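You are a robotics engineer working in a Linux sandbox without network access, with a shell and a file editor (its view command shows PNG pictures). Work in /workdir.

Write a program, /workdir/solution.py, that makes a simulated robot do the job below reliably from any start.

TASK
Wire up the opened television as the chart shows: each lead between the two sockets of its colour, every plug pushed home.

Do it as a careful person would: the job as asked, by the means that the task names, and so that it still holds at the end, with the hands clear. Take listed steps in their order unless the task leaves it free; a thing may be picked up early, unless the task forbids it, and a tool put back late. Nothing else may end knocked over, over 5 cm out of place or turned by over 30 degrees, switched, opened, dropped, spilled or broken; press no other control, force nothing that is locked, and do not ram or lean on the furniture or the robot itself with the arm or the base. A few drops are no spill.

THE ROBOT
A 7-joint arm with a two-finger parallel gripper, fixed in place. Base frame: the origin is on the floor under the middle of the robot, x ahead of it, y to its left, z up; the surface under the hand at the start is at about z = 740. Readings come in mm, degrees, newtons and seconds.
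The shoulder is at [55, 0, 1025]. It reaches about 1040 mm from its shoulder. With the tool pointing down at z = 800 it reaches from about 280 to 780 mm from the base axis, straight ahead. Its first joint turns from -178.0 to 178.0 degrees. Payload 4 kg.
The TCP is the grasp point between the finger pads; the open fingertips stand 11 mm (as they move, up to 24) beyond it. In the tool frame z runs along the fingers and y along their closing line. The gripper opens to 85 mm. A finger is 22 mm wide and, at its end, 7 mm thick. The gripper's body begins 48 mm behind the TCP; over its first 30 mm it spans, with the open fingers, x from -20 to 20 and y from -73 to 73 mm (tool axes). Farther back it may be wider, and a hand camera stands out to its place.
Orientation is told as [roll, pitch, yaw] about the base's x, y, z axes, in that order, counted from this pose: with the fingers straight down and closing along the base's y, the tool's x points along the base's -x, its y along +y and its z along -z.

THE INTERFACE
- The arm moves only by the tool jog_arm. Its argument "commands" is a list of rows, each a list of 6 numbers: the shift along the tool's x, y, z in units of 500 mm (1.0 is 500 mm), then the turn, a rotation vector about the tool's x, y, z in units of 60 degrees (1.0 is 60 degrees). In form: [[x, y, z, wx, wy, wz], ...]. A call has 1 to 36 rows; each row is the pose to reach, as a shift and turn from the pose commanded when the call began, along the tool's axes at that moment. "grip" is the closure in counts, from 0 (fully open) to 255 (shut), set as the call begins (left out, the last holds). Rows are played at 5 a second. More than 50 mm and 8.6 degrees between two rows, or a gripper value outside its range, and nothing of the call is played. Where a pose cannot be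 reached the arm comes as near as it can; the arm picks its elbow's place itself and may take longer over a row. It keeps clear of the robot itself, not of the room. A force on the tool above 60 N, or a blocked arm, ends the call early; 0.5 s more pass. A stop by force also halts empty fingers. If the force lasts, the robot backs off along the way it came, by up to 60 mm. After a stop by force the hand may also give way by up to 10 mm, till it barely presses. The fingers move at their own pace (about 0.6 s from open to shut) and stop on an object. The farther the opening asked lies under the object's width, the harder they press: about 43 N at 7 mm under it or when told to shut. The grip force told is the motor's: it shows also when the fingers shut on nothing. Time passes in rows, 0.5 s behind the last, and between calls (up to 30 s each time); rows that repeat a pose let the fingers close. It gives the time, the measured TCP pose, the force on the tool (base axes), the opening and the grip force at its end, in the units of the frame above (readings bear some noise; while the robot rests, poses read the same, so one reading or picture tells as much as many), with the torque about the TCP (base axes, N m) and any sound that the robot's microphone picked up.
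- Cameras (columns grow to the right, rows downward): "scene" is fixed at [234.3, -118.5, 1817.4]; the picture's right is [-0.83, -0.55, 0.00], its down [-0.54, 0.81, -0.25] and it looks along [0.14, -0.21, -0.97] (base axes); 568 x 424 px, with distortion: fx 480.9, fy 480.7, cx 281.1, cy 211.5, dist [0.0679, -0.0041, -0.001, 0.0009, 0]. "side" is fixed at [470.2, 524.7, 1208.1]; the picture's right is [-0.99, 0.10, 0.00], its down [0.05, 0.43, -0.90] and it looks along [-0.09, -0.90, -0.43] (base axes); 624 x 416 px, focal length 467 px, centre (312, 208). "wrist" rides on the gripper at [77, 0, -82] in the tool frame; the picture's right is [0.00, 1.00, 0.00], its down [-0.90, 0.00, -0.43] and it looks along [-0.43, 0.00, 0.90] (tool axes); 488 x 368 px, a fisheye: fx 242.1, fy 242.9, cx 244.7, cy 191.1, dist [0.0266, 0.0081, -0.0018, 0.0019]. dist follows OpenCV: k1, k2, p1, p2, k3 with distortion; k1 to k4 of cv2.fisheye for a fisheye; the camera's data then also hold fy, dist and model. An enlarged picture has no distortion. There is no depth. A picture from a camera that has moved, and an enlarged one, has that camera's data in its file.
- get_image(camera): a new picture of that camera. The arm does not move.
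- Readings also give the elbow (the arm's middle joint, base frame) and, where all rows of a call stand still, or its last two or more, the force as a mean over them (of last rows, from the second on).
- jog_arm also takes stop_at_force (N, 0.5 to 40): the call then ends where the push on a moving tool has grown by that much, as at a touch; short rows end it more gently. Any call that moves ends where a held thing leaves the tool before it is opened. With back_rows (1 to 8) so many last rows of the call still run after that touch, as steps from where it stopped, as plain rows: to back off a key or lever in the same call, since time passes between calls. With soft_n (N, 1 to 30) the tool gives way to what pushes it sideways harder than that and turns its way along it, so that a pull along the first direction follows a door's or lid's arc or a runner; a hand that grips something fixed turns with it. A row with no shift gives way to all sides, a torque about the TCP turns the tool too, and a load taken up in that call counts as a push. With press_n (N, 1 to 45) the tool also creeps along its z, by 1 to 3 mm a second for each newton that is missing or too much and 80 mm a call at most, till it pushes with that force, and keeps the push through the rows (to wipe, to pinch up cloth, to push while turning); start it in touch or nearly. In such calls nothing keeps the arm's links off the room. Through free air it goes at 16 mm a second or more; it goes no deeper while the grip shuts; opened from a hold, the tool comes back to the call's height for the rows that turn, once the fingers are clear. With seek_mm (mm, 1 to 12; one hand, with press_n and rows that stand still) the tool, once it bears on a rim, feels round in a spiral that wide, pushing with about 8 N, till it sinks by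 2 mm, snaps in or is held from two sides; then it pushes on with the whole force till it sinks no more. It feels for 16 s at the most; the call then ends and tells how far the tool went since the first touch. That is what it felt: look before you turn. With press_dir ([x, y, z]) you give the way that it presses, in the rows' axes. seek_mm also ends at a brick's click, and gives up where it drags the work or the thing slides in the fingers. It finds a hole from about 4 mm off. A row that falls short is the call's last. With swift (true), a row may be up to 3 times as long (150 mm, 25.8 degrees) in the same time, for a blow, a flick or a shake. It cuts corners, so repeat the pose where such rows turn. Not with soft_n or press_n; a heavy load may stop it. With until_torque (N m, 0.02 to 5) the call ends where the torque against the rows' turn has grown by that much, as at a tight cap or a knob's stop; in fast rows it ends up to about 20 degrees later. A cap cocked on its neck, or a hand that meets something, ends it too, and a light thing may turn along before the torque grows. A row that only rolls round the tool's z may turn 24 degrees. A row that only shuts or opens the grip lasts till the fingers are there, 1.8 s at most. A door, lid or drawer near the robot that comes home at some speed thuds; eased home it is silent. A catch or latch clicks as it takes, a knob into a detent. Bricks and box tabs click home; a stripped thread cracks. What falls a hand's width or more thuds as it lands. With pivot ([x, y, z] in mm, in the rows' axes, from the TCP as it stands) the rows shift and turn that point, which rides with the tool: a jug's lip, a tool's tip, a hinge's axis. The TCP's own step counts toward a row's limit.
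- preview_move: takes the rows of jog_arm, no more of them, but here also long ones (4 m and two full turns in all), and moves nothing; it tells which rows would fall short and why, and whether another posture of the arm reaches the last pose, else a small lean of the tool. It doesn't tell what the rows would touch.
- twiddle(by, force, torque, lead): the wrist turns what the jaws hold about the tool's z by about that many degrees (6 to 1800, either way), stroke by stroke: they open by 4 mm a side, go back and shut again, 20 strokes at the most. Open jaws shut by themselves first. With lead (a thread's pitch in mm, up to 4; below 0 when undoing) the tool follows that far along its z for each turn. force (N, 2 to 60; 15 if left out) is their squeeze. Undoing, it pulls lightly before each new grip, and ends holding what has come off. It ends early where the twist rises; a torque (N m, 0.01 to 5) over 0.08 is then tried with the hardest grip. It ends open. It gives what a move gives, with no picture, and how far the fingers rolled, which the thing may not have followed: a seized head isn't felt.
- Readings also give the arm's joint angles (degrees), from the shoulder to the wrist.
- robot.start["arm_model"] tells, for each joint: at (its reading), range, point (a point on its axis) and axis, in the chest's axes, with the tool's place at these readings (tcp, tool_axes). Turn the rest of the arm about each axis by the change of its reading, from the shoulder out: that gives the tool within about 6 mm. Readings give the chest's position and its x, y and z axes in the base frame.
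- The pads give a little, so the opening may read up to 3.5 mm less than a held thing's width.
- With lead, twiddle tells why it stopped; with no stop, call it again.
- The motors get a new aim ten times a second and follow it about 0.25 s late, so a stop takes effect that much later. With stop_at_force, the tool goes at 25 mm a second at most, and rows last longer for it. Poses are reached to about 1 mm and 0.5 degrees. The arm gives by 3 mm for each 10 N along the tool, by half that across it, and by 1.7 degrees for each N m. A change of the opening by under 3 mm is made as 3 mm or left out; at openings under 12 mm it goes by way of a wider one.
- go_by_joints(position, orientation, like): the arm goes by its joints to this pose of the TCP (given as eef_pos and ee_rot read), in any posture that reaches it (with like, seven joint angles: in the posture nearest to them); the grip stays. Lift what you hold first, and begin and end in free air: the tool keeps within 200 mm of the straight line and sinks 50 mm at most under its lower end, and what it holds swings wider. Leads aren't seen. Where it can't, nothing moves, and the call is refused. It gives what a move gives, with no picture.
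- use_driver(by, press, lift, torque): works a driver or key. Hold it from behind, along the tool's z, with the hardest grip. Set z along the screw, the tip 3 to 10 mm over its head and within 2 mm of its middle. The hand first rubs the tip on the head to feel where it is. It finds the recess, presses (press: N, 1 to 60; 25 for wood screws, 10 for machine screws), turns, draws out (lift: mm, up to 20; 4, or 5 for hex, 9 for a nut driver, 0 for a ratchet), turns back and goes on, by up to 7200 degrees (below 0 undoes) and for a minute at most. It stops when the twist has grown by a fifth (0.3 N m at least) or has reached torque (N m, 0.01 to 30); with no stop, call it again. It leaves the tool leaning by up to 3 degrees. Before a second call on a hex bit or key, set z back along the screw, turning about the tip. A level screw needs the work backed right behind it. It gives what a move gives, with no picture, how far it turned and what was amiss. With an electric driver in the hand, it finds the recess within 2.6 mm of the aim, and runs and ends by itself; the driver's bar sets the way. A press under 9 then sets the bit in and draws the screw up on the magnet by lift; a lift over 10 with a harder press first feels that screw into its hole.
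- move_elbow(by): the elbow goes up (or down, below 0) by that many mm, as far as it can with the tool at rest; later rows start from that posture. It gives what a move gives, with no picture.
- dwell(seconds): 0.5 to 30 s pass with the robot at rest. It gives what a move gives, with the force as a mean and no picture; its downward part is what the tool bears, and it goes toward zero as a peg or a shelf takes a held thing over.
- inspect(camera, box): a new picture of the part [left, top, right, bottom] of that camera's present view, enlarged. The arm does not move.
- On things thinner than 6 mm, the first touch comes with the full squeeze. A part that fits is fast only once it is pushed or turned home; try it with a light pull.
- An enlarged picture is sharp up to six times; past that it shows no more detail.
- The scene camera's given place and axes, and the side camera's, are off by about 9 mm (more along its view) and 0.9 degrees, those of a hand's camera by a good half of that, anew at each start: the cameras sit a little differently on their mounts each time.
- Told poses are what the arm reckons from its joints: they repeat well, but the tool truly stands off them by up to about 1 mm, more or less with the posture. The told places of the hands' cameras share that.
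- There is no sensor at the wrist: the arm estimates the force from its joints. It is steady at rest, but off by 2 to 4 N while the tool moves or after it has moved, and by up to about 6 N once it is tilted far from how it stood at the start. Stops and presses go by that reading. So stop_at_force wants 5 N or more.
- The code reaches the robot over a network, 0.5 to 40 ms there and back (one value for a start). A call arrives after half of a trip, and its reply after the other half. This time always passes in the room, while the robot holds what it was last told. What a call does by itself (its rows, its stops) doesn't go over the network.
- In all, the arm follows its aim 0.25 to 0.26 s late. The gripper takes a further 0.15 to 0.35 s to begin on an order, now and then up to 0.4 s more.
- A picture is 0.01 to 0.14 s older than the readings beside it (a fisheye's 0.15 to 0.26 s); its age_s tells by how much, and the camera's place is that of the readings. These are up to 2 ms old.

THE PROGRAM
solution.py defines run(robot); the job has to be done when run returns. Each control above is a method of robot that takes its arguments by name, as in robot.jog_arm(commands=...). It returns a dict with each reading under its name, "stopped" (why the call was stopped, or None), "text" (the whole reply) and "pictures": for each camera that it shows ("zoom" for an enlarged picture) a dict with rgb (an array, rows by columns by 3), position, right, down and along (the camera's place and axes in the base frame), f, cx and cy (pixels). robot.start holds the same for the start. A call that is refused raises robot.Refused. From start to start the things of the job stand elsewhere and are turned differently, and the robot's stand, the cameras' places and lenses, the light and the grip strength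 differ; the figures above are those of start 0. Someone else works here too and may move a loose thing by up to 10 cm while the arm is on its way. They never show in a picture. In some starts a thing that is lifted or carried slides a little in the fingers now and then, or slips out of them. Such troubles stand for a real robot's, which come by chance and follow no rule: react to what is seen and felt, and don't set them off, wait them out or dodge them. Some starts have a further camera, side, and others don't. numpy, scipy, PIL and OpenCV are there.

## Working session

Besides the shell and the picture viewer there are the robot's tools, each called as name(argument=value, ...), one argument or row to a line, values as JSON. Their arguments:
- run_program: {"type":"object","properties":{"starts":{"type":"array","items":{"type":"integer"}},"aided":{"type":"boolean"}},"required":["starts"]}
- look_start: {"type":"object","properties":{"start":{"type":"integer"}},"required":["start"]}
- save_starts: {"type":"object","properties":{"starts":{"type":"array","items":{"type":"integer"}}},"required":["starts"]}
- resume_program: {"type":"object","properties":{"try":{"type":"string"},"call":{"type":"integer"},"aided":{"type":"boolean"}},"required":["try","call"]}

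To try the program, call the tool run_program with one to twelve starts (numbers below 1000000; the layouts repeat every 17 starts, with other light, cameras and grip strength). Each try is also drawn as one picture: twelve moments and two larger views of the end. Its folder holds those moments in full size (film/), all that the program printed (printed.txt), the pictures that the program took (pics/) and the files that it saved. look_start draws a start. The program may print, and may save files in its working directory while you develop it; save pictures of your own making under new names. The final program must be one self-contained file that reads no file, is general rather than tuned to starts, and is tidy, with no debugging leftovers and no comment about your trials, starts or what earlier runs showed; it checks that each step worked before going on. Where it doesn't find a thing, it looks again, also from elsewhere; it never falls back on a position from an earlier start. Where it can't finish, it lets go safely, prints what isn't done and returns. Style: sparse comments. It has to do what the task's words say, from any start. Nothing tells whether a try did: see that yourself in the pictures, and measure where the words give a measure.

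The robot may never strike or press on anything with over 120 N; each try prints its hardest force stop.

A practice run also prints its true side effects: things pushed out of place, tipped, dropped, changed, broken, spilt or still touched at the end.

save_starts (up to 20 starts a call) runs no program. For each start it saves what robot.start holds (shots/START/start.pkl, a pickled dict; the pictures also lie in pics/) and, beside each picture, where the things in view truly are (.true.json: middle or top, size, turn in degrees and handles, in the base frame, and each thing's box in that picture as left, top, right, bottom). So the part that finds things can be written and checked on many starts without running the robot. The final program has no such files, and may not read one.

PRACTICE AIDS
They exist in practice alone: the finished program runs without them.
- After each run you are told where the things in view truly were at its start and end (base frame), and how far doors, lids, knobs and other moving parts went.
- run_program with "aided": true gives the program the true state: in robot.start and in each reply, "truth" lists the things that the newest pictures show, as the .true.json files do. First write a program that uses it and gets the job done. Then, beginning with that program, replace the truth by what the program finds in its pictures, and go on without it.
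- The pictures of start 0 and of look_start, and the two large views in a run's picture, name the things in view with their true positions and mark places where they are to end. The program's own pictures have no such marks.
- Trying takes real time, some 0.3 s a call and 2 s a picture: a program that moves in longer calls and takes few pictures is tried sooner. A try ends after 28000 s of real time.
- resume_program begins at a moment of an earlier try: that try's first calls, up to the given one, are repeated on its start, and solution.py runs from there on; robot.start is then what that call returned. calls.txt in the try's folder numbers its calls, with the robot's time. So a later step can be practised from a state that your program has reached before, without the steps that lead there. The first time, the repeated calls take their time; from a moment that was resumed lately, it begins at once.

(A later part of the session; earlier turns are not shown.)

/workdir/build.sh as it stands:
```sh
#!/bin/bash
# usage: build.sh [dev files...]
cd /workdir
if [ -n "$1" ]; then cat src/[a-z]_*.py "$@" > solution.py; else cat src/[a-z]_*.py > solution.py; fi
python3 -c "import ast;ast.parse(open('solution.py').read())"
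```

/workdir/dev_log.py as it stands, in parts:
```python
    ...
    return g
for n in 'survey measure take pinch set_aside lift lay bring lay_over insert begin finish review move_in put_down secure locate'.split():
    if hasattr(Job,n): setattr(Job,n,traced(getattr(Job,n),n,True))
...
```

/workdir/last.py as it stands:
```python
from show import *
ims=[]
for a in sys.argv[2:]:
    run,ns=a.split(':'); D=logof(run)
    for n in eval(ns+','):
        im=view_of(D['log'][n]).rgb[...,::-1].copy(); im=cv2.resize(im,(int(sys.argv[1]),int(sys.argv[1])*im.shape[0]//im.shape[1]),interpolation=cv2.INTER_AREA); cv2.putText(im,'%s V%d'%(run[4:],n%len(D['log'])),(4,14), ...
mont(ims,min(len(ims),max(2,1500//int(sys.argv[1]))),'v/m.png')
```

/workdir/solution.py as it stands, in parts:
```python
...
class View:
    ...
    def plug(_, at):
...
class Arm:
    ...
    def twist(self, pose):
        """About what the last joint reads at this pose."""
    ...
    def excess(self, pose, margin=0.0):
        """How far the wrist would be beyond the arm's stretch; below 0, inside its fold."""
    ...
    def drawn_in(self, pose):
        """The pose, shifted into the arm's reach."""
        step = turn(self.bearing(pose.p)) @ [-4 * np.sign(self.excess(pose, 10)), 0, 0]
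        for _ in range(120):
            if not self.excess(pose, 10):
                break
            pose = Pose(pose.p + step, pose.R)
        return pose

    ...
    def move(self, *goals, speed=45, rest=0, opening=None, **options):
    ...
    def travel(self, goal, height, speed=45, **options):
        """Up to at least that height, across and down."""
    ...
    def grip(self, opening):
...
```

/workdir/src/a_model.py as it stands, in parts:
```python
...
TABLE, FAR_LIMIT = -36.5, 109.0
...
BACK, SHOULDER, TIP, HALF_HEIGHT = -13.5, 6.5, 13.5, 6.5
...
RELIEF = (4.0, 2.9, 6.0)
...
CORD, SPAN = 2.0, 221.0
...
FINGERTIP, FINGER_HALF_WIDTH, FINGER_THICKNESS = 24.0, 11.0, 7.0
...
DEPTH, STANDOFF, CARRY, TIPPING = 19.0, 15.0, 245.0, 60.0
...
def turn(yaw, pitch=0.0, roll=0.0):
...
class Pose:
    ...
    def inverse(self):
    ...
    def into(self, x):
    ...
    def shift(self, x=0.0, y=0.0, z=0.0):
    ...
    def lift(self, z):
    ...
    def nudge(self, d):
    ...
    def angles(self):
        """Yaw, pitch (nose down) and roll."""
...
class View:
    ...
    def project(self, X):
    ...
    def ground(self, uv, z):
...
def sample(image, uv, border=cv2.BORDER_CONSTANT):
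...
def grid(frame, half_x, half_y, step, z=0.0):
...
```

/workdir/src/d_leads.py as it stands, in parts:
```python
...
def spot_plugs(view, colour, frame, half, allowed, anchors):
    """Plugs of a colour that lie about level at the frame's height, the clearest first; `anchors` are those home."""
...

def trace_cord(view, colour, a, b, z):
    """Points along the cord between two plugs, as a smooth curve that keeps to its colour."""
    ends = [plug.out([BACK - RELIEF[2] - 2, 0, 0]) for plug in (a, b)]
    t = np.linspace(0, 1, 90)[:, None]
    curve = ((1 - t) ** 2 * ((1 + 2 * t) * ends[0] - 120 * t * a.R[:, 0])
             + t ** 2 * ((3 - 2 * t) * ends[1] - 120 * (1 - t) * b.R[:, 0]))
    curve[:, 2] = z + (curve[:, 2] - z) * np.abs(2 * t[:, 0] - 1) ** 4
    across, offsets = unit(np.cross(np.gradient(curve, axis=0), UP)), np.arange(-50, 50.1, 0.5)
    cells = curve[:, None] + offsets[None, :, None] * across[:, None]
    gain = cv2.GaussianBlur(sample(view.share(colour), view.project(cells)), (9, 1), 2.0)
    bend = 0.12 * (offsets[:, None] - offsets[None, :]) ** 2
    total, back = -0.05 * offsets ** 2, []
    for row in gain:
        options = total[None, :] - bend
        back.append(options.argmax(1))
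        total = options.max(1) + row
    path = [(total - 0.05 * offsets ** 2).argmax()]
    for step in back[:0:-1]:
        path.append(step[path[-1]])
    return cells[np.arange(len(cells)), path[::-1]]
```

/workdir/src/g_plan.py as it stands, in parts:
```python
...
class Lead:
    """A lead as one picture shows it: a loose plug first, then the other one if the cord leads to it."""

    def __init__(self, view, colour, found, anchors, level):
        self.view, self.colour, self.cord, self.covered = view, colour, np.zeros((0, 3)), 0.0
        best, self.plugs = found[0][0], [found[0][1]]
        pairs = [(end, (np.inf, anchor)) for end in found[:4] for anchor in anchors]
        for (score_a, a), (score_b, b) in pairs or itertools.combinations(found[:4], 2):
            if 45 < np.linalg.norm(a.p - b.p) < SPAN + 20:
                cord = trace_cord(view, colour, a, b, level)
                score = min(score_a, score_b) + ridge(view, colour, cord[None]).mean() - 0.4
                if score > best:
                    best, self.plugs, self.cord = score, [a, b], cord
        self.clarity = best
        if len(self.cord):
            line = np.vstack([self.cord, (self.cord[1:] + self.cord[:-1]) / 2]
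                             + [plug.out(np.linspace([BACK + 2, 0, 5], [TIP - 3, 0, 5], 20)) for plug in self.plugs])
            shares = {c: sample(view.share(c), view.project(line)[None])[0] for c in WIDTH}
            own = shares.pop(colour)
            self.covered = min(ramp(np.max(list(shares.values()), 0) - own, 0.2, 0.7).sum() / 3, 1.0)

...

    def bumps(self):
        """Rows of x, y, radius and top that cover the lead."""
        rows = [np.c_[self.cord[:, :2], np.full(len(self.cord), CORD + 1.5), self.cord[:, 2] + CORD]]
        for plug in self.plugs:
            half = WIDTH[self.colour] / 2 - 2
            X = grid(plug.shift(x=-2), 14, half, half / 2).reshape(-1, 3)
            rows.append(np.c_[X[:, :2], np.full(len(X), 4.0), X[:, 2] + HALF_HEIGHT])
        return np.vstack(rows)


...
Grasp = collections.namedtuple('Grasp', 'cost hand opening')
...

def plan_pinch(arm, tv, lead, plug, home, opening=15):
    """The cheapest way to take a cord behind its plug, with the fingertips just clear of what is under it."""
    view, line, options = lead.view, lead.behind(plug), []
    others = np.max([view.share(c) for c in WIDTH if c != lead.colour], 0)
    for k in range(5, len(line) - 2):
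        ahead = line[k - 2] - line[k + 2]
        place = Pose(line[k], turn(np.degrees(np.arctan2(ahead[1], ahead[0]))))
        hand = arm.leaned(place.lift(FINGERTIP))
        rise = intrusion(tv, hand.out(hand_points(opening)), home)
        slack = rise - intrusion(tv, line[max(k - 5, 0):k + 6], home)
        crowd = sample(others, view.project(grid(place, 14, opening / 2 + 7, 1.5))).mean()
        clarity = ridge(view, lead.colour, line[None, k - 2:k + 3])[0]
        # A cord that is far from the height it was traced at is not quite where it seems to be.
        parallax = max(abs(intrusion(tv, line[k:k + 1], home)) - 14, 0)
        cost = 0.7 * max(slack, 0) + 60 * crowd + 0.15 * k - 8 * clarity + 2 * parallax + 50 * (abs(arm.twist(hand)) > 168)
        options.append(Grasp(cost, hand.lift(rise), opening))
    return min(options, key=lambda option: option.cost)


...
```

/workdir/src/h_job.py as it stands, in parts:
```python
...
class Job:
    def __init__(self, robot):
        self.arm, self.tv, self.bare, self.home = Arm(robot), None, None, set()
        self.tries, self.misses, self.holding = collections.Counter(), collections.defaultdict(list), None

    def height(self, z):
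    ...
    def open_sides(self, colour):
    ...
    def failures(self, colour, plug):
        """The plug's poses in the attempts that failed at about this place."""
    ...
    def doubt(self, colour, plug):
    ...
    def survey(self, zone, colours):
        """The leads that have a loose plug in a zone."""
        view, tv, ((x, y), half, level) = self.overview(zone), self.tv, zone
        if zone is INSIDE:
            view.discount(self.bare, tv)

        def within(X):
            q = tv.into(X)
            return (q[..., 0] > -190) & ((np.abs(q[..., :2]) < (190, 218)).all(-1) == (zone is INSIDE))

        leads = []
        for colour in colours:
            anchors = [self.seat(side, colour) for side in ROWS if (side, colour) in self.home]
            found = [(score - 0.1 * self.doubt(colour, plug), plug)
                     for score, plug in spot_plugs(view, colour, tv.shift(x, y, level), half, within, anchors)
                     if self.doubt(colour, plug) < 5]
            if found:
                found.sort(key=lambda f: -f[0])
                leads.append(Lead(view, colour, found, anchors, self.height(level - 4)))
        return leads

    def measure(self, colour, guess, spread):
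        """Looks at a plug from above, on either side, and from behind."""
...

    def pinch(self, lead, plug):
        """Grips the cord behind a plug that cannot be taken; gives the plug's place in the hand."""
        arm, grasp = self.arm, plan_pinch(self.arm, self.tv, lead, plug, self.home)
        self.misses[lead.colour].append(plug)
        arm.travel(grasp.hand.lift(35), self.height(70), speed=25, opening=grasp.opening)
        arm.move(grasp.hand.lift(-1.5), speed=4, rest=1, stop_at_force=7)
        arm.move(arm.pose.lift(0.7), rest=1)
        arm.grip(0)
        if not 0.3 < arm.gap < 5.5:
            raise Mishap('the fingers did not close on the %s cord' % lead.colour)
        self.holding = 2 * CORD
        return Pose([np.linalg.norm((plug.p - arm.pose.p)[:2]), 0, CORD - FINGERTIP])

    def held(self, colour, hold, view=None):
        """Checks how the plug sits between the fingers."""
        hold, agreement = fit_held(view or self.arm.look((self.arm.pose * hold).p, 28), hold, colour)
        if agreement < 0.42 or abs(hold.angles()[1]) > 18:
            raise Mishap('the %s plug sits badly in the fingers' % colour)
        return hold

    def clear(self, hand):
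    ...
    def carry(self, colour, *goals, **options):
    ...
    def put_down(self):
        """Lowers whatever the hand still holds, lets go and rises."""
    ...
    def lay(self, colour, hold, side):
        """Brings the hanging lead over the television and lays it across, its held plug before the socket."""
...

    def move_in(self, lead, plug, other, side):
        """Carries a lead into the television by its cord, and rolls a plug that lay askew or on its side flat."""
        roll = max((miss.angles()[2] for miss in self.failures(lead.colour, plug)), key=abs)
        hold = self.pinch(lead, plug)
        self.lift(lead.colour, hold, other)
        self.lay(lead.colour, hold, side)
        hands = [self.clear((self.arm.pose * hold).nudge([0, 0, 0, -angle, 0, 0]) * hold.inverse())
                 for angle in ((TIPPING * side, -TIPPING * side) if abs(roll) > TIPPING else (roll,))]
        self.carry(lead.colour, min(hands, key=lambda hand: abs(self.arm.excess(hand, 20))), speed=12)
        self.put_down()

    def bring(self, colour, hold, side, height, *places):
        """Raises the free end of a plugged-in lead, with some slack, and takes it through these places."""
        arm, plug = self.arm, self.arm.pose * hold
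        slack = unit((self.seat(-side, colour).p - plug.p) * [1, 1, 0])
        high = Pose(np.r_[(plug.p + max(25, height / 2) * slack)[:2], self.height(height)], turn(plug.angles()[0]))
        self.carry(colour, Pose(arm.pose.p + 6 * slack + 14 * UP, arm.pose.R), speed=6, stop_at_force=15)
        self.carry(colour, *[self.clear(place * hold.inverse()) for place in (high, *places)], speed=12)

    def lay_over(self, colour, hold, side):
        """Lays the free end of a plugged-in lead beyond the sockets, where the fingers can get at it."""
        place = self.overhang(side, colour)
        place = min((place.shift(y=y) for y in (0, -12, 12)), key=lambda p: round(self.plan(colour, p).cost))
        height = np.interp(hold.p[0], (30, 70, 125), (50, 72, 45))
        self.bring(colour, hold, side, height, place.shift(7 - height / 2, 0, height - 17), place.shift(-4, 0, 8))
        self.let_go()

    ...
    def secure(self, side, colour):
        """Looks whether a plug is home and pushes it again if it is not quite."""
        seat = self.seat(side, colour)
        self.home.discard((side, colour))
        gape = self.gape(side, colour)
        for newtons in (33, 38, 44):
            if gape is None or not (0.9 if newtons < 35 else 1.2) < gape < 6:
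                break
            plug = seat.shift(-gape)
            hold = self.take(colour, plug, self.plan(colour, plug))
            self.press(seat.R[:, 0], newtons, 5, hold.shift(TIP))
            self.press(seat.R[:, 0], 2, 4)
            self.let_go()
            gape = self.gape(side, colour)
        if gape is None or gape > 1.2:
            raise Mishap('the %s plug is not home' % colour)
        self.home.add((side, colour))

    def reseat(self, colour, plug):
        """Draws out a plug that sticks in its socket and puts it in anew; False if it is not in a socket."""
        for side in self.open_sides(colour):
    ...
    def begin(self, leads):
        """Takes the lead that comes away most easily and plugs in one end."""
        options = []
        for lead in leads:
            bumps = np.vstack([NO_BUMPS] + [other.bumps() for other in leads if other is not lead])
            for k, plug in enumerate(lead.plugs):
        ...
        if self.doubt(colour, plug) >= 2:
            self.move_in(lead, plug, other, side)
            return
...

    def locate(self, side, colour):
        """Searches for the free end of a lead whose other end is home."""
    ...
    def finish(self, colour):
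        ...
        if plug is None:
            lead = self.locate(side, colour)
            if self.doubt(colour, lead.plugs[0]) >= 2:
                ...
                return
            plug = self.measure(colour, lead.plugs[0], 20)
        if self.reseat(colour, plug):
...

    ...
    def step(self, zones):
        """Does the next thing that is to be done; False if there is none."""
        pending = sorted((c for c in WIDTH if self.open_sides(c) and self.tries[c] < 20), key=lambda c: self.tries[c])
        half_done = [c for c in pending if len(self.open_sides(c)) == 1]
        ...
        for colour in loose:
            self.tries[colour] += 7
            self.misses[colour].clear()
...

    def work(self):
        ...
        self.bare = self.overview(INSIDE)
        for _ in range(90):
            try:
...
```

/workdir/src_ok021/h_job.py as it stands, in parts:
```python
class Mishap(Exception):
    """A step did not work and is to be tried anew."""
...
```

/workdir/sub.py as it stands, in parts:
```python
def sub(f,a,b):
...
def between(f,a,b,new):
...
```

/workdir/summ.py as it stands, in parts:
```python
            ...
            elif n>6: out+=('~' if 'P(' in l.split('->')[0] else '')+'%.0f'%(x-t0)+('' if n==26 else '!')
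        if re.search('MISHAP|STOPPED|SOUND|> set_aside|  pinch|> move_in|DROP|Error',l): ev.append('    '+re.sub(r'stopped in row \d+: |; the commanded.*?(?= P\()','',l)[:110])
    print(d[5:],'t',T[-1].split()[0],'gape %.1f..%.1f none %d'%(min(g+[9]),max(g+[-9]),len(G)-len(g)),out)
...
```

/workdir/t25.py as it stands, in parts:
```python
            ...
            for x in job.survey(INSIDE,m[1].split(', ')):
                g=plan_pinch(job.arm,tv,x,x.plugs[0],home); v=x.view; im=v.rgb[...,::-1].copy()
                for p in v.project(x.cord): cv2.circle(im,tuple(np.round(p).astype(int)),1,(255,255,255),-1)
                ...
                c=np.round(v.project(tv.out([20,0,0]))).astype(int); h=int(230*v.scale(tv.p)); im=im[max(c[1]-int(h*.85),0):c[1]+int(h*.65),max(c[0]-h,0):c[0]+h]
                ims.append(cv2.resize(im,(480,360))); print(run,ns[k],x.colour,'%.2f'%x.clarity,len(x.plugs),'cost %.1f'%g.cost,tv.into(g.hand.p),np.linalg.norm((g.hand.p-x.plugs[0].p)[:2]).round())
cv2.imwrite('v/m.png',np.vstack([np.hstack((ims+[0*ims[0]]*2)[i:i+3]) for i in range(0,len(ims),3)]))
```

run_program(
  starts=[22,23,27,31],
)

```text
start 22: the program ran to its end; ended at 1006 s after 667 calls; force stops 0; side effects: none; picture: runs/033_start22/film.png
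truly, at the start (base frame, mm): red lead middle [437.0, -133.0, 743.0]; red plug middle [346.0, -70.0, 746.0], turned 55.0 degrees; red plug middle [527.0, -197.0, 746.0], turned -125.0 degrees; green lead middle [554.0, -142.0, 743.0]; green plug middle [479.0, -61.0, 746.0], turned 44.0 degrees; green plug middle [630.0, -222.0, 746.0], turned -134.0 degrees; orange lead middle [501.0, -111.0, 745.0]; orange plug middle [401.0, -63.0, 746.0], turned 60.0 degrees; orange plug middle [605.0, -144.0, 747.0], turned -100.0 degrees; purple lead middle [651.0, -60.0, 743.0]; purple plug middle [581.0, 26.0, 746.0], turned 39.0 degrees; purple plug middle [720.0, -146.0, 746.0], turned -141.0 degrees; yellow lead middle [59.0, -584.0, 743.0]; yellow plug middle [30.0, -477.0, 746.0], turned 15.0 degrees; yellow plug middle [88.0, -691.0, 746.0], turned -165.0 degrees; blue lead middle [105.0, -642.0, 745.0]
truly, at the end (base frame, mm): red lead middle [437.0, -133.0, 743.0]; red plug middle [346.0, -70.0, 746.0], turned 55.0 degrees; red plug middle [527.0, -197.0, 746.0], turned -125.0 degrees; green lead middle [226.0, -303.0, 788.0]; green plug middle [292.0, -238.0, 785.0], turned -44.0 degrees; green plug middle [140.0, -335.0, 785.0], turned 134.0 degrees; orange lead middle [409.0, -473.0, 745.0]; orange plug middle [352.0, -564.0, 749.0], turned 149.0 degrees; orange plug middle [479.0, -389.0, 746.0], turned -40.0 degrees; purple lead middle [651.0, -60.0, 743.0]; purple plug middle [581.0, 26.0, 746.0], turned 39.0 degrees; purple plug middle [720.0, -146.0, 746.0], turned -141.0 degrees; yellow lead middle [59.0, -584.0, 743.0]; yellow plug middle [30.0, -477.0, 746.0], turned 15.0 degrees; yellow plug middle [88.0, -691.0, 746.0], turned -165.0 degrees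; blue lead middle [334.0, -400.0, 782.0]

start 23: the program ran to its end; ended at 729 s after 508 calls; force stops 0; side effects: none; picture: runs/033_start23/film.png
truly, at the start (base frame, mm): red lead middle [490.0, 303.0, 743.0]; red plug middle [399.0, 366.0, 747.0], turned 57.0 degrees; red plug middle [581.0, 242.0, 746.0], turned -121.0 degrees; green lead middle [483.0, 314.0, 745.0]; green plug middle [375.0, 288.0, 747.0], turned 103.0 degrees; green plug middle [590.0, 340.0, 747.0], turned -77.0 degrees; orange lead middle [415.0, 376.0, 743.0]; orange plug middle [304.0, 377.0, 746.0], turned 89.0 degrees; orange plug middle [525.0, 373.0, 746.0], turned -91.0 degrees; purple lead middle [399.0, 436.0, 743.0]; purple plug middle [291.0, 462.0, 746.0], turned 76.0 degrees; purple plug middle [506.0, 410.0, 746.0], turned -104.0 degrees; yellow lead middle [447.0, -259.0, 743.0]; yellow plug middle [339.0, -282.0, 746.0], turned 102.0 degrees; yellow plug middle [555.0, -238.0, 746.0], turned -79.0 degrees; blue lead middle [419.0, -354.0, 743.0]
truly, at the end (base frame, mm): red lead middle [490.0, 303.0, 743.0]; red plug middle [399.0, 366.0, 746.0], turned 56.0 degrees; red plug middle [581.0, 242.0, 746.0], turned -121.0 degrees; green lead middle [307.0, -1.0, 777.0]; green plug middle [324.0, 88.0, 785.0], turned 1.0 degrees; green plug middle [286.0, -88.0, 785.0], turned -180.0 degrees; orange lead middle [477.0, -8.0, 778.0]; orange plug middle [514.0, -88.0, 784.0], turned -179.0 degrees; orange plug middle [476.0, 88.0, 784.0], turned 0.0 degrees; purple lead middle [399.0, 436.0, 743.0]; purple plug middle [291.0, 462.0, 746.0], turned 76.0 degrees; purple plug middle [506.0, 410.0, 746.0], turned -104.0 degrees; yellow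 lead middle [447.0, -259.0, 743.0]; yellow plug middle [339.0, -282.0, 746.0], turned 102.0 degrees; yellow plug middle [555.0, -238.0, 746.0], turned -79.0 degrees; blue lead middle [470.0, 3.0, 782.0]

start 27: the program ran to its end; ended at 879 s after 614 calls; force stops 0; side effects: none; picture: runs/033_start27/film.png
truly, at the start (base frame, mm): red lead middle [651.0, -177.0, 743.0]; red plug middle [564.0, -110.0, 746.0], turned 52.0 degrees; red plug middle [738.0, -246.0, 746.0], turned -128.0 degrees; green lead middle [616.0, -94.0, 743.0]; green plug middle [547.0, -8.0, 746.0], turned 39.0 degrees; green plug middle [685.0, -180.0, 746.0], turned -141.0 degrees; orange lead middle [662.0, -60.0, 743.0]; orange plug middle [597.0, 30.0, 746.0], turned 35.0 degrees; orange plug middle [725.0, -150.0, 746.0], turned -145.0 degrees; purple lead middle [736.0, 6.0, 743.0]; purple plug middle [703.0, 112.0, 746.0], turned 17.0 degrees; purple plug middle [768.0, -100.0, 746.0], turned -163.0 degrees; yellow lead middle [186.0, -532.0, 743.0]; yellow plug middle [97.0, -465.0, 746.0], turned 53.0 degrees; yellow plug middle [273.0, -599.0, 746.0], turned -127.0 degrees; blue lead middle [260.0, -552.0, 743.0]
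truly, at the end (base frame, mm): red lead middle [651.0, -177.0, 743.0]; red plug middle [564.0, -110.0, 746.0], turned 52.0 degrees; red plug middle [738.0, -246.0, 746.0], turned -128.0 degrees; green lead middle [331.0, -265.0, 777.0]; green plug middle [398.0, -202.0, 785.0], turned -44.0 degrees; green plug middle [246.0, -300.0, 784.0], turned 135.0 degrees; orange lead middle [475.0, -389.0, 780.0]; orange plug middle [407.0, -461.0, 785.0], turned 135.0 degrees; orange plug middle [505.0, -309.0, 784.0], turned -44.0 degrees; purple lead middle [736.0, 6.0, 743.0]; purple plug middle [703.0, 112.0, 746.0], turned 17.0 degrees; purple plug middle [768.0, -100.0, 746.0], turned -163.0 degrees; yellow lead middle [186.0, -532.0, 743.0]; yellow plug middle [97.0, -465.0, 746.0], turned 53.0 degrees; yellow plug middle [273.0, -599.0, 746.0], turned -127.0 degrees; blue lead middle [445.0, -373.0, 791.0]

start 31: the program ran to its end; ended at 1012 s after 702 calls; force stops 0; side effects: none; picture: runs/033_start31/film.png
truly, at the start (base frame, mm): red lead middle [448.0, 283.0, 746.0]; red plug middle [340.0, 304.0, 747.0], turned 77.0 degrees; red plug middle [558.0, 269.0, 747.0], turned -94.0 degrees; green lead middle [391.0, 299.0, 743.0]; green plug middle [290.0, 256.0, 746.0], turned 112.0 degrees; green plug middle [493.0, 343.0, 746.0], turned -66.0 degrees; orange lead middle [485.0, 302.0, 743.0]; orange plug middle [382.0, 261.0, 746.0], turned 107.0 degrees; orange plug middle [582.0, 355.0, 746.0], turned -58.0 degrees; purple lead middle [561.0, 471.0, 743.0]; purple plug middle [451.0, 456.0, 746.0], turned 98.0 degrees; purple plug middle [670.0, 485.0, 746.0], turned -82.0 degrees; yellow lead middle [492.0, -293.0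, 743.0]; yellow plug middle [393.0, -243.0, 746.0], turned 63.0 degrees; yellow plug middle [590.0, -344.0, 746.0], turned -117.0 degrees; blue lead middle [393.0, -368.0, 743.0]
truly, at the end (base frame, mm): red lead middle [520.0, 184.0, 789.0]; red plug middle [423.0, 136.0, 786.0], turned -68.0 degrees; red plug middle [607.0, 235.0, 752.0], turned 137.0 degrees; green lead middle [358.0, -1.0, 777.0]; green plug middle [374.0, 88.0, 785.0], turned 0.0 degrees; green plug middle [336.0, -88.0, 785.0], turned -179.0 degrees; orange lead middle [561.0, 11.0, 779.0]; orange plug middle [564.0, -88.0, 785.0], turned 179.0 degrees; orange plug middle [526.0, 88.0, 784.0], turned 0.0 degrees; purple lead middle [561.0, 471.0, 743.0]; purple plug middle [451.0, 456.0, 746.0], turned 98.0 degrees; purple plug middle [670.0, 485.0, 746.0], turned -82.0 degrees; yellow lead middle [492.0, -293.0, 743.0]; yellow plug middle [393.0, -243.0, 746.0], turned 63.0 degrees; yellow plug middle [590.0, -344.0, 746.0], turned -117.0 degrees; blue lead middle [522.0, 33.0, 781.0]
```

```bash
cd /workdir; python3 summ.py 033 | cut -c1-110; python3 last.py 375 033_start22:-1 033_start23:-1 033_start27:-1 033_start31:-1
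```

```text
033_start22 t 1005 gape -0.4..0.5 none 2  orR:2~7 grL:6 grR:6 blL:6 blR:6 whL:6 whR:6 blL:6
      109 #70 DROP rim orange 164 119
      114 #76 MISHAP measure the orange plug is not where it was seen gap 27.6
      127 #85 MISHAP measure the orange plug is not where it was seen gap 27.6
      143 #96 MISHAP measure the orange plug is not where it was seen gap 27.6
      161 #105    pinch -> P(88.25 0.00 -22.00|0.0 0.0 0.0) F[0.2 1.  0.4] gap 3.2 P(388.10 -428.60 795.60|16.
      174 #115 MISHAP measure the orange plug is not where it was seen gap 27.2
      187 #124 MISHAP measure the orange plug is not where it was seen gap 27.9
      203 #135 MISHAP measure the orange plug is not where it was seen gap 27.6
      220 #144 MISHAP pinch the fingers did not close on the orange cord gap 0.0
      236 #153 MISHAP pinch the fingers did not close on the orange cord gap 0.0
      252 #164 MISHAP measure the orange plug is not where it was seen gap 27.9
      268 #175 MISHAP measure the orange plug is not where it was seen gap 27.6
      285 #184 MISHAP pinch the fingers did not close on the orange cord gap 0.0
      304 #193 MISHAP pinch the fingers did not close on the orange cord gap 0.0
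      379 #241 DROP rim green -157 -111
      384 #247 MISHAP measure the green plug is not where it was seen gap 24.8
      394 #255 MISHAP take there is no room for the fingers beside the green plug gap 24.1
      409 #263    pinch -> P(80.07 0.00 -22.00|0.0 0.0 0.0) F[-0.2  1.2  1.9] gap 3.2 P(180.90 -301.30 794.20|
      521 #338 DROP rim blue 173 -117
      526 #344 MISHAP measure the blue plug is not where it was seen gap 32.0
      540 #353 MISHAP measure the blue plug is not where it was seen gap 31.6
      557 #364 MISHAP measure the blue plug is not where it was seen gap 31.6
      576 #373    pinch -> P(58.52 0.00 -22.00|0.0 0.0 0.0) F[1.5 0.8 0.4] gap 2.9 P(341.10 -482.30 795.40|-10
      680 #446 DROP rim white -156 -122
      685 #452 MISHAP measure the white plug is not where it was seen gap 24.8
      698 #461 MISHAP take there is no room for the fingers beside the white plug gap 24.8
      713 #469    pinch -> P(59.97 0.00 -22.00|0.0 0.0 0.0) F[1.  1.4 1.4] gap 2.9 P(141.40 -299.60 795.20|-13
      760 #502 MISHAP pinch the fingers did not close on the orange cord gap 0.0
      777 #510 MISHAP pinch the fingers did not close on the orange cord gap 0.0
      795 #519 MISHAP locate the free end of the orange lead is not to be seen gap 84.8
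      804 #527 MISHAP measure the orange plug is not where it was seen gap 27.6
      816 #535 MISHAP measure the orange plug is not where it was seen gap 27.2
      830 #545 MISHAP measure the orange plug is not where it was seen gap 27.9
      845 #555 MISHAP measure the orange plug is not where it was seen gap 27.2
      861 #563 MISHAP pinch the fingers did not close on the orange cord gap 0.0
      875 #573 MISHAP measure the orange plug is not where it was seen gap 27.2
      887 #583 MISHAP secure the orange plug is not home gap 34.5
      907 #598 MISHAP secure the blue plug is not home gap 41.2
      914 #606 MISHAP measure the blue plug is not where it was seen gap 31.2
      928 #615 MISHAP take there is no room for the fingers beside the blue plug gap 32.0
      947 #624    pinch -> P(28.84 0.00 -22.00|0.0 0.0 0.0) F[0.8 0.6 0.2] gap 2.9 P(411.40 -385.50 794.60|-0.
033_start23 t 728 gape -0.5..0.4 none 1  orR:7 orL:7 grL:6 grR:6 blL:6 blR:3~7 whL:6 whR:6 blL:7
      105 #67 DROP rim orange 161 120
      110 #73 MISHAP measure the orange plug is not where it was seen gap 27.5
      122 #81 MISHAP take there is no room for the fingers beside the orange plug gap 27.5
      140 #89    pinch -> P(49.03 0.00 -22.00|0.0 0.0 0.0) F[ 0.6 -0.4 -0.2] gap 2.0 P(540.50 72.00 795.80|73.
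      241 #161 DROP rim green -149 -114
      246 #167 MISHAP measure the green plug is not where it was seen gap 24.9
      257 #176 MISHAP take there is no room for the fingers beside the green plug gap 24.9
      273 #185    pinch -> P(44.91 0.00 -22.00|0.0 0.0 0.0) F[-1.   0.9 -0.8] gap 3.3 P(278.00 -72.00 795.50|-
      382 #260 DROP rim blue 170 -118
      386 #266 MISHAP measure the blue plug is not where it was seen gap 31.7
      400 #275 MISHAP measure the blue plug is not where it was seen gap 31.2
      416 #286 MISHAP measure the blue plug is not where it was seen gap 31.7
      434 #295    pinch -> P(58.31 0.00 -22.00|0.0 0.0 0.0) F[ 1.  -0.8  0.7] gap 2.9 P(534.80 -50.50 795.90|-
      539 #369 DROP rim white -149 -124
      544 #375 MISHAP measure the white plug is not where it was seen gap 24.9
      557 #384 MISHAP take there is no room for the fingers beside the white plug gap 24.4
      576 #393    pinch -> P(67.04 0.00 -22.00|0.0 0.0 0.0) F[ 0.3 -0.8 -0.7] gap 2.4 P(263.10 -57.30 795.60|-
      629 #437 MISHAP secure the blue plug is not home gap 19.6
      637 #445 MISHAP measure the blue plug is not where it was seen gap 31.7
      649 #453 MISHAP take there is no room for the fingers beside the blue plug gap 31.2
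      668 #461    pinch -> P(29.04 0.00 -22.00|0.0 0.0 0.0) F[-0.3 -0.2 -0.5] gap 2.9 P(514.70 65.90 795.80|44
033_start27 t 878 gape -0.6..2.9 none 2  orR:6 orL:6 grL:6 grR:6 whL:6 whR:6 blL:7 blR:6 blR:1~7 orR:6+
      106 #69 DROP rim orange 153 122
      110 #75 MISHAP measure the orange plug is not where it was seen gap 27.9
      124 #84 MISHAP take there is no room for the fingers beside the orange plug gap 27.9
      142 #93    pinch -> P(47.93 0.00 -22.00|0.0 0.0 0.0) F[-1.5  0.1  0.7] gap 3.1 P(539.60 -361.60 794.20|4
      243 #166 DROP rim green -150 -113
      247 #172 MISHAP measure the green plug is not where it was seen gap 24.8
      350 #243 DROP rim white -155 -123
      355 #249 MISHAP measure the white plug is not where it was seen gap 24.8
      367 #258 MISHAP take there is no room for the fingers beside the white plug gap 25.1
      383 #267    pinch -> P(64.56 0.00 -22.00|0.0 0.0 0.0) F[-1.5  0.3 -0.8] gap 3.1 P(250.80 -261.40 794.30|
      482 #338 DROP rim blue 161 -120
      487 #344 MISHAP measure the blue plug is not where it was seen gap 31.9
      500 #353 MISHAP take there is no room for the fingers beside the blue plug gap 31.9
      515 #360 STOPPED the force on the tool changed by as much as was asked P(441.90 -445.10 803.00|-111.1 0.
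      517 #362 MISHAP pinch the fingers did not close on the blue cord gap 0.0
      533 #369 STOPPED the force on the tool changed by as much as was asked P(441.70 -444.90 802.90|-110.8 -0
      535 #371 MISHAP pinch the fingers did not close on the blue cord gap 0.0
      550 #378 STOPPED the force on the tool changed by as much as was asked P(442.70 -444.50 801.10|-114.1 -0
      552 #380 MISHAP pinch the fingers did not close on the blue cord gap 0.0
      569 #390 MISHAP locate the free end of the blue lead is not to be seen gap 84.9
      578 #398 MISHAP measure the blue plug is not where it was seen gap 31.9
      590 #406 MISHAP take there is no room for the fingers beside the blue plug gap 31.9
      606 #412 STOPPED the force on the tool changed by as much as was asked P(442.50 -446.10 798.40|-110.8 0.
      608 #414 MISHAP pinch the fingers did not close on the blue cord gap 0.0
      624 #422    pinch -> P(119.19 0.00 -22.00|0.0 0.0 0.0) F[-2.1  1.   0.1] gap 2.8 P(475.10 -411.00 795.80
      636 #432 MISHAP measure the blue plug is not where it was seen gap 31.9
      648 #440 MISHAP measure the blue plug is not where it was seen gap 32.5
      662 #450 MISHAP measure the blue plug is not where it was seen gap 31.6
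      677 #456 STOPPED the force on the tool changed by as much as was asked P(453.10 -451.90 797.60|-104.7 0.
      679 #458    pinch -> P(59.47 0.00 -22.00|0.0 0.0 0.0) F[-1.9  0.4  0.4] gap 1.9 P(452.90 -451.90 798.00|
      693 #468 MISHAP measure the blue plug is not where it was seen gap 31.3
      727 #493 MISHAP secure the blue plug is not home gap 26.7
      734 #501 MISHAP measure the blue plug is not where it was seen gap 30.7
      744 #509 MISHAP take there is no room for the fingers beside the blue plug gap 31.3
      757 #517    pinch -> P(30.02 0.00 -22.00|0.0 0.0 0.0) F[-1.7  1.1 -0.9] gap 1.9 P(373.20 -397.20 795.40|
      803 #553 MISHAP secure the orange plug is not home gap 27.9
      810 #561 MISHAP measure the orange plug is not where it was seen gap 27.9
033_start31 t 1011 gape -0.4..0.3 none 3  orR:6 orL:6 grL:5 grR:7 whL:6 whR:6 blL:6 blR:7 orR:7
      103 #67 DROP rim orange 151 122
      108 #73 MISHAP measure the orange plug is not where it was seen gap 27.6
      128 #85 MISHAP take the fingers did not close on the orange plug gap 0.0
      152 #96    pinch -> P(49.19 0.00 -22.00|0.0 0.0 0.0) F[-0.6  1.3  1. ] gap 3.1 P(581.90 75.00 793.80|86.
      251 #167 DROP rim green -155 -111
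      256 #173 MISHAP measure the green plug is not where it was seen gap 24.7
      267 #182 MISHAP take there is no room for the fingers beside the green plug gap 24.4
      281 #189 STOPPED the force on the tool changed by as much as was asked P(321.10 -70.20 793.80|-111.6 -0.
      284 #191    pinch -> P(41.96 0.00 -22.00|0.0 0.0 0.0) F[0.  0.9 2. ] gap 2.9 P(321.20 -70.10 795.30|-111
      393 #267 DROP rim white -156 -122
      398 #273 MISHAP measure the white plug is not where it was seen gap 24.7
      410 #282 MISHAP take there is no room for the fingers beside the white plug gap 24.4
      424 #289 STOPPED the force on the tool changed by as much as was asked P(312.90 -58.20 794.20|-103.0 0.1
      426 #291    pinch -> P(63.91 0.00 -22.00|0.0 0.0 0.0) F[0.2 0.1 1. ] gap 2.9 P(313.00 -58.20 795.00|-103
      528 #364 DROP rim blue 158 -121
      532 #370 MISHAP measure the blue plug is not where it was seen gap 31.7
      545 #379 MISHAP take there is no room for the fingers beside the blue plug gap 32.0
      562 #388    pinch -> P(118.42 0.00 -22.00|0.0 0.0 0.0) F[-0.2 -1.9  1.7] gap 4.7 P(572.40 -6.70 794.90|-
      564 #389 STOPPED the held thing left the tool P(571.00 -5.00 808.10|-92.8 -0.4 -0.2) gap 4.4 F [-0.8 -2.
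      564 #389 MISHAP bring the blue lead was lost or caught on the way gap 4.4
      573 #398 MISHAP measure the blue plug is not where it was seen gap 31.7
      586 #407 MISHAP take there is no room for the fingers beside the blue plug gap 32.5
      604 #416    pinch -> P(120.45 0.00 -22.00|0.0 0.0 0.0) F[ 1.9 -0.2  1.7] gap 3.1 P(571.20 -4.10 794.70|-
      615 #426 MISHAP measure the blue plug is not where it was seen gap 32.0
      628 #435 MISHAP measure the blue plug is not where it was seen gap 32.5
      645 #446 MISHAP measure the blue plug is not where it was seen gap 31.7
      662 #453 STOPPED the force on the tool changed by as much as was asked P(590.40 -45.30 797.50|-51.5 -0.2
      664 #455    pinch -> P(54.61 0.00 -22.00|0.0 0.0 0.0) F[-0.6  0.8  1. ] gap 2.3 P(590.20 -45.50 798.00|-
      677 #465 MISHAP measure the blue plug is not where it was seen gap 32.0
      723 #500 MISHAP secure the orange plug is not home gap 26.8
      730 #508 MISHAP measure the orange plug is not where it was seen gap 27.6
      782 #551 MISHAP secure the blue plug is not home gap 22.9
      789 #559 MISHAP measure the blue plug is not where it was seen gap 32.8
      802 #568 MISHAP measure the blue plug is not where it was seen gap 32.0
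      818 #579 MISHAP measure the blue plug is not where it was seen gap 31.7
      837 #588    pinch -> P(69.62 0.00 -22.00|0.0 0.0 0.0) F[-0.3 -0.7  0.8] gap 2.1 P(550.40 2.10 795.00|23.
      852 #598 MISHAP measure the blue plug is not where it was seen gap 32.0
      864 #607 MISHAP take the blue plug lies on its side gap 32.0
      876 #618 MISHAP take the blue plug lies on its side gap 32.0
      892 #627    pinch -> P(45.53 0.00 -22.00|0.0 0.0 0.0) F[-0.1  0.2  1.9] gap 2.1 P(429.00 79.20 800.90|-9
      912 #638 MISHAP take the blue plug lies on its side gap 31.2
      928 #648 MISHAP take the blue plug lies on its side gap 32.0
      946 #656    pinch -> P(28.63 0.00 -22.00|0.0 0.0 0.0) F[-2.3  0.4  5.3] gap 1.6 P(500.50 105.00 818.60|1
      957 #666 MISHAP take the blue plug lies on its side gap 31.2
```

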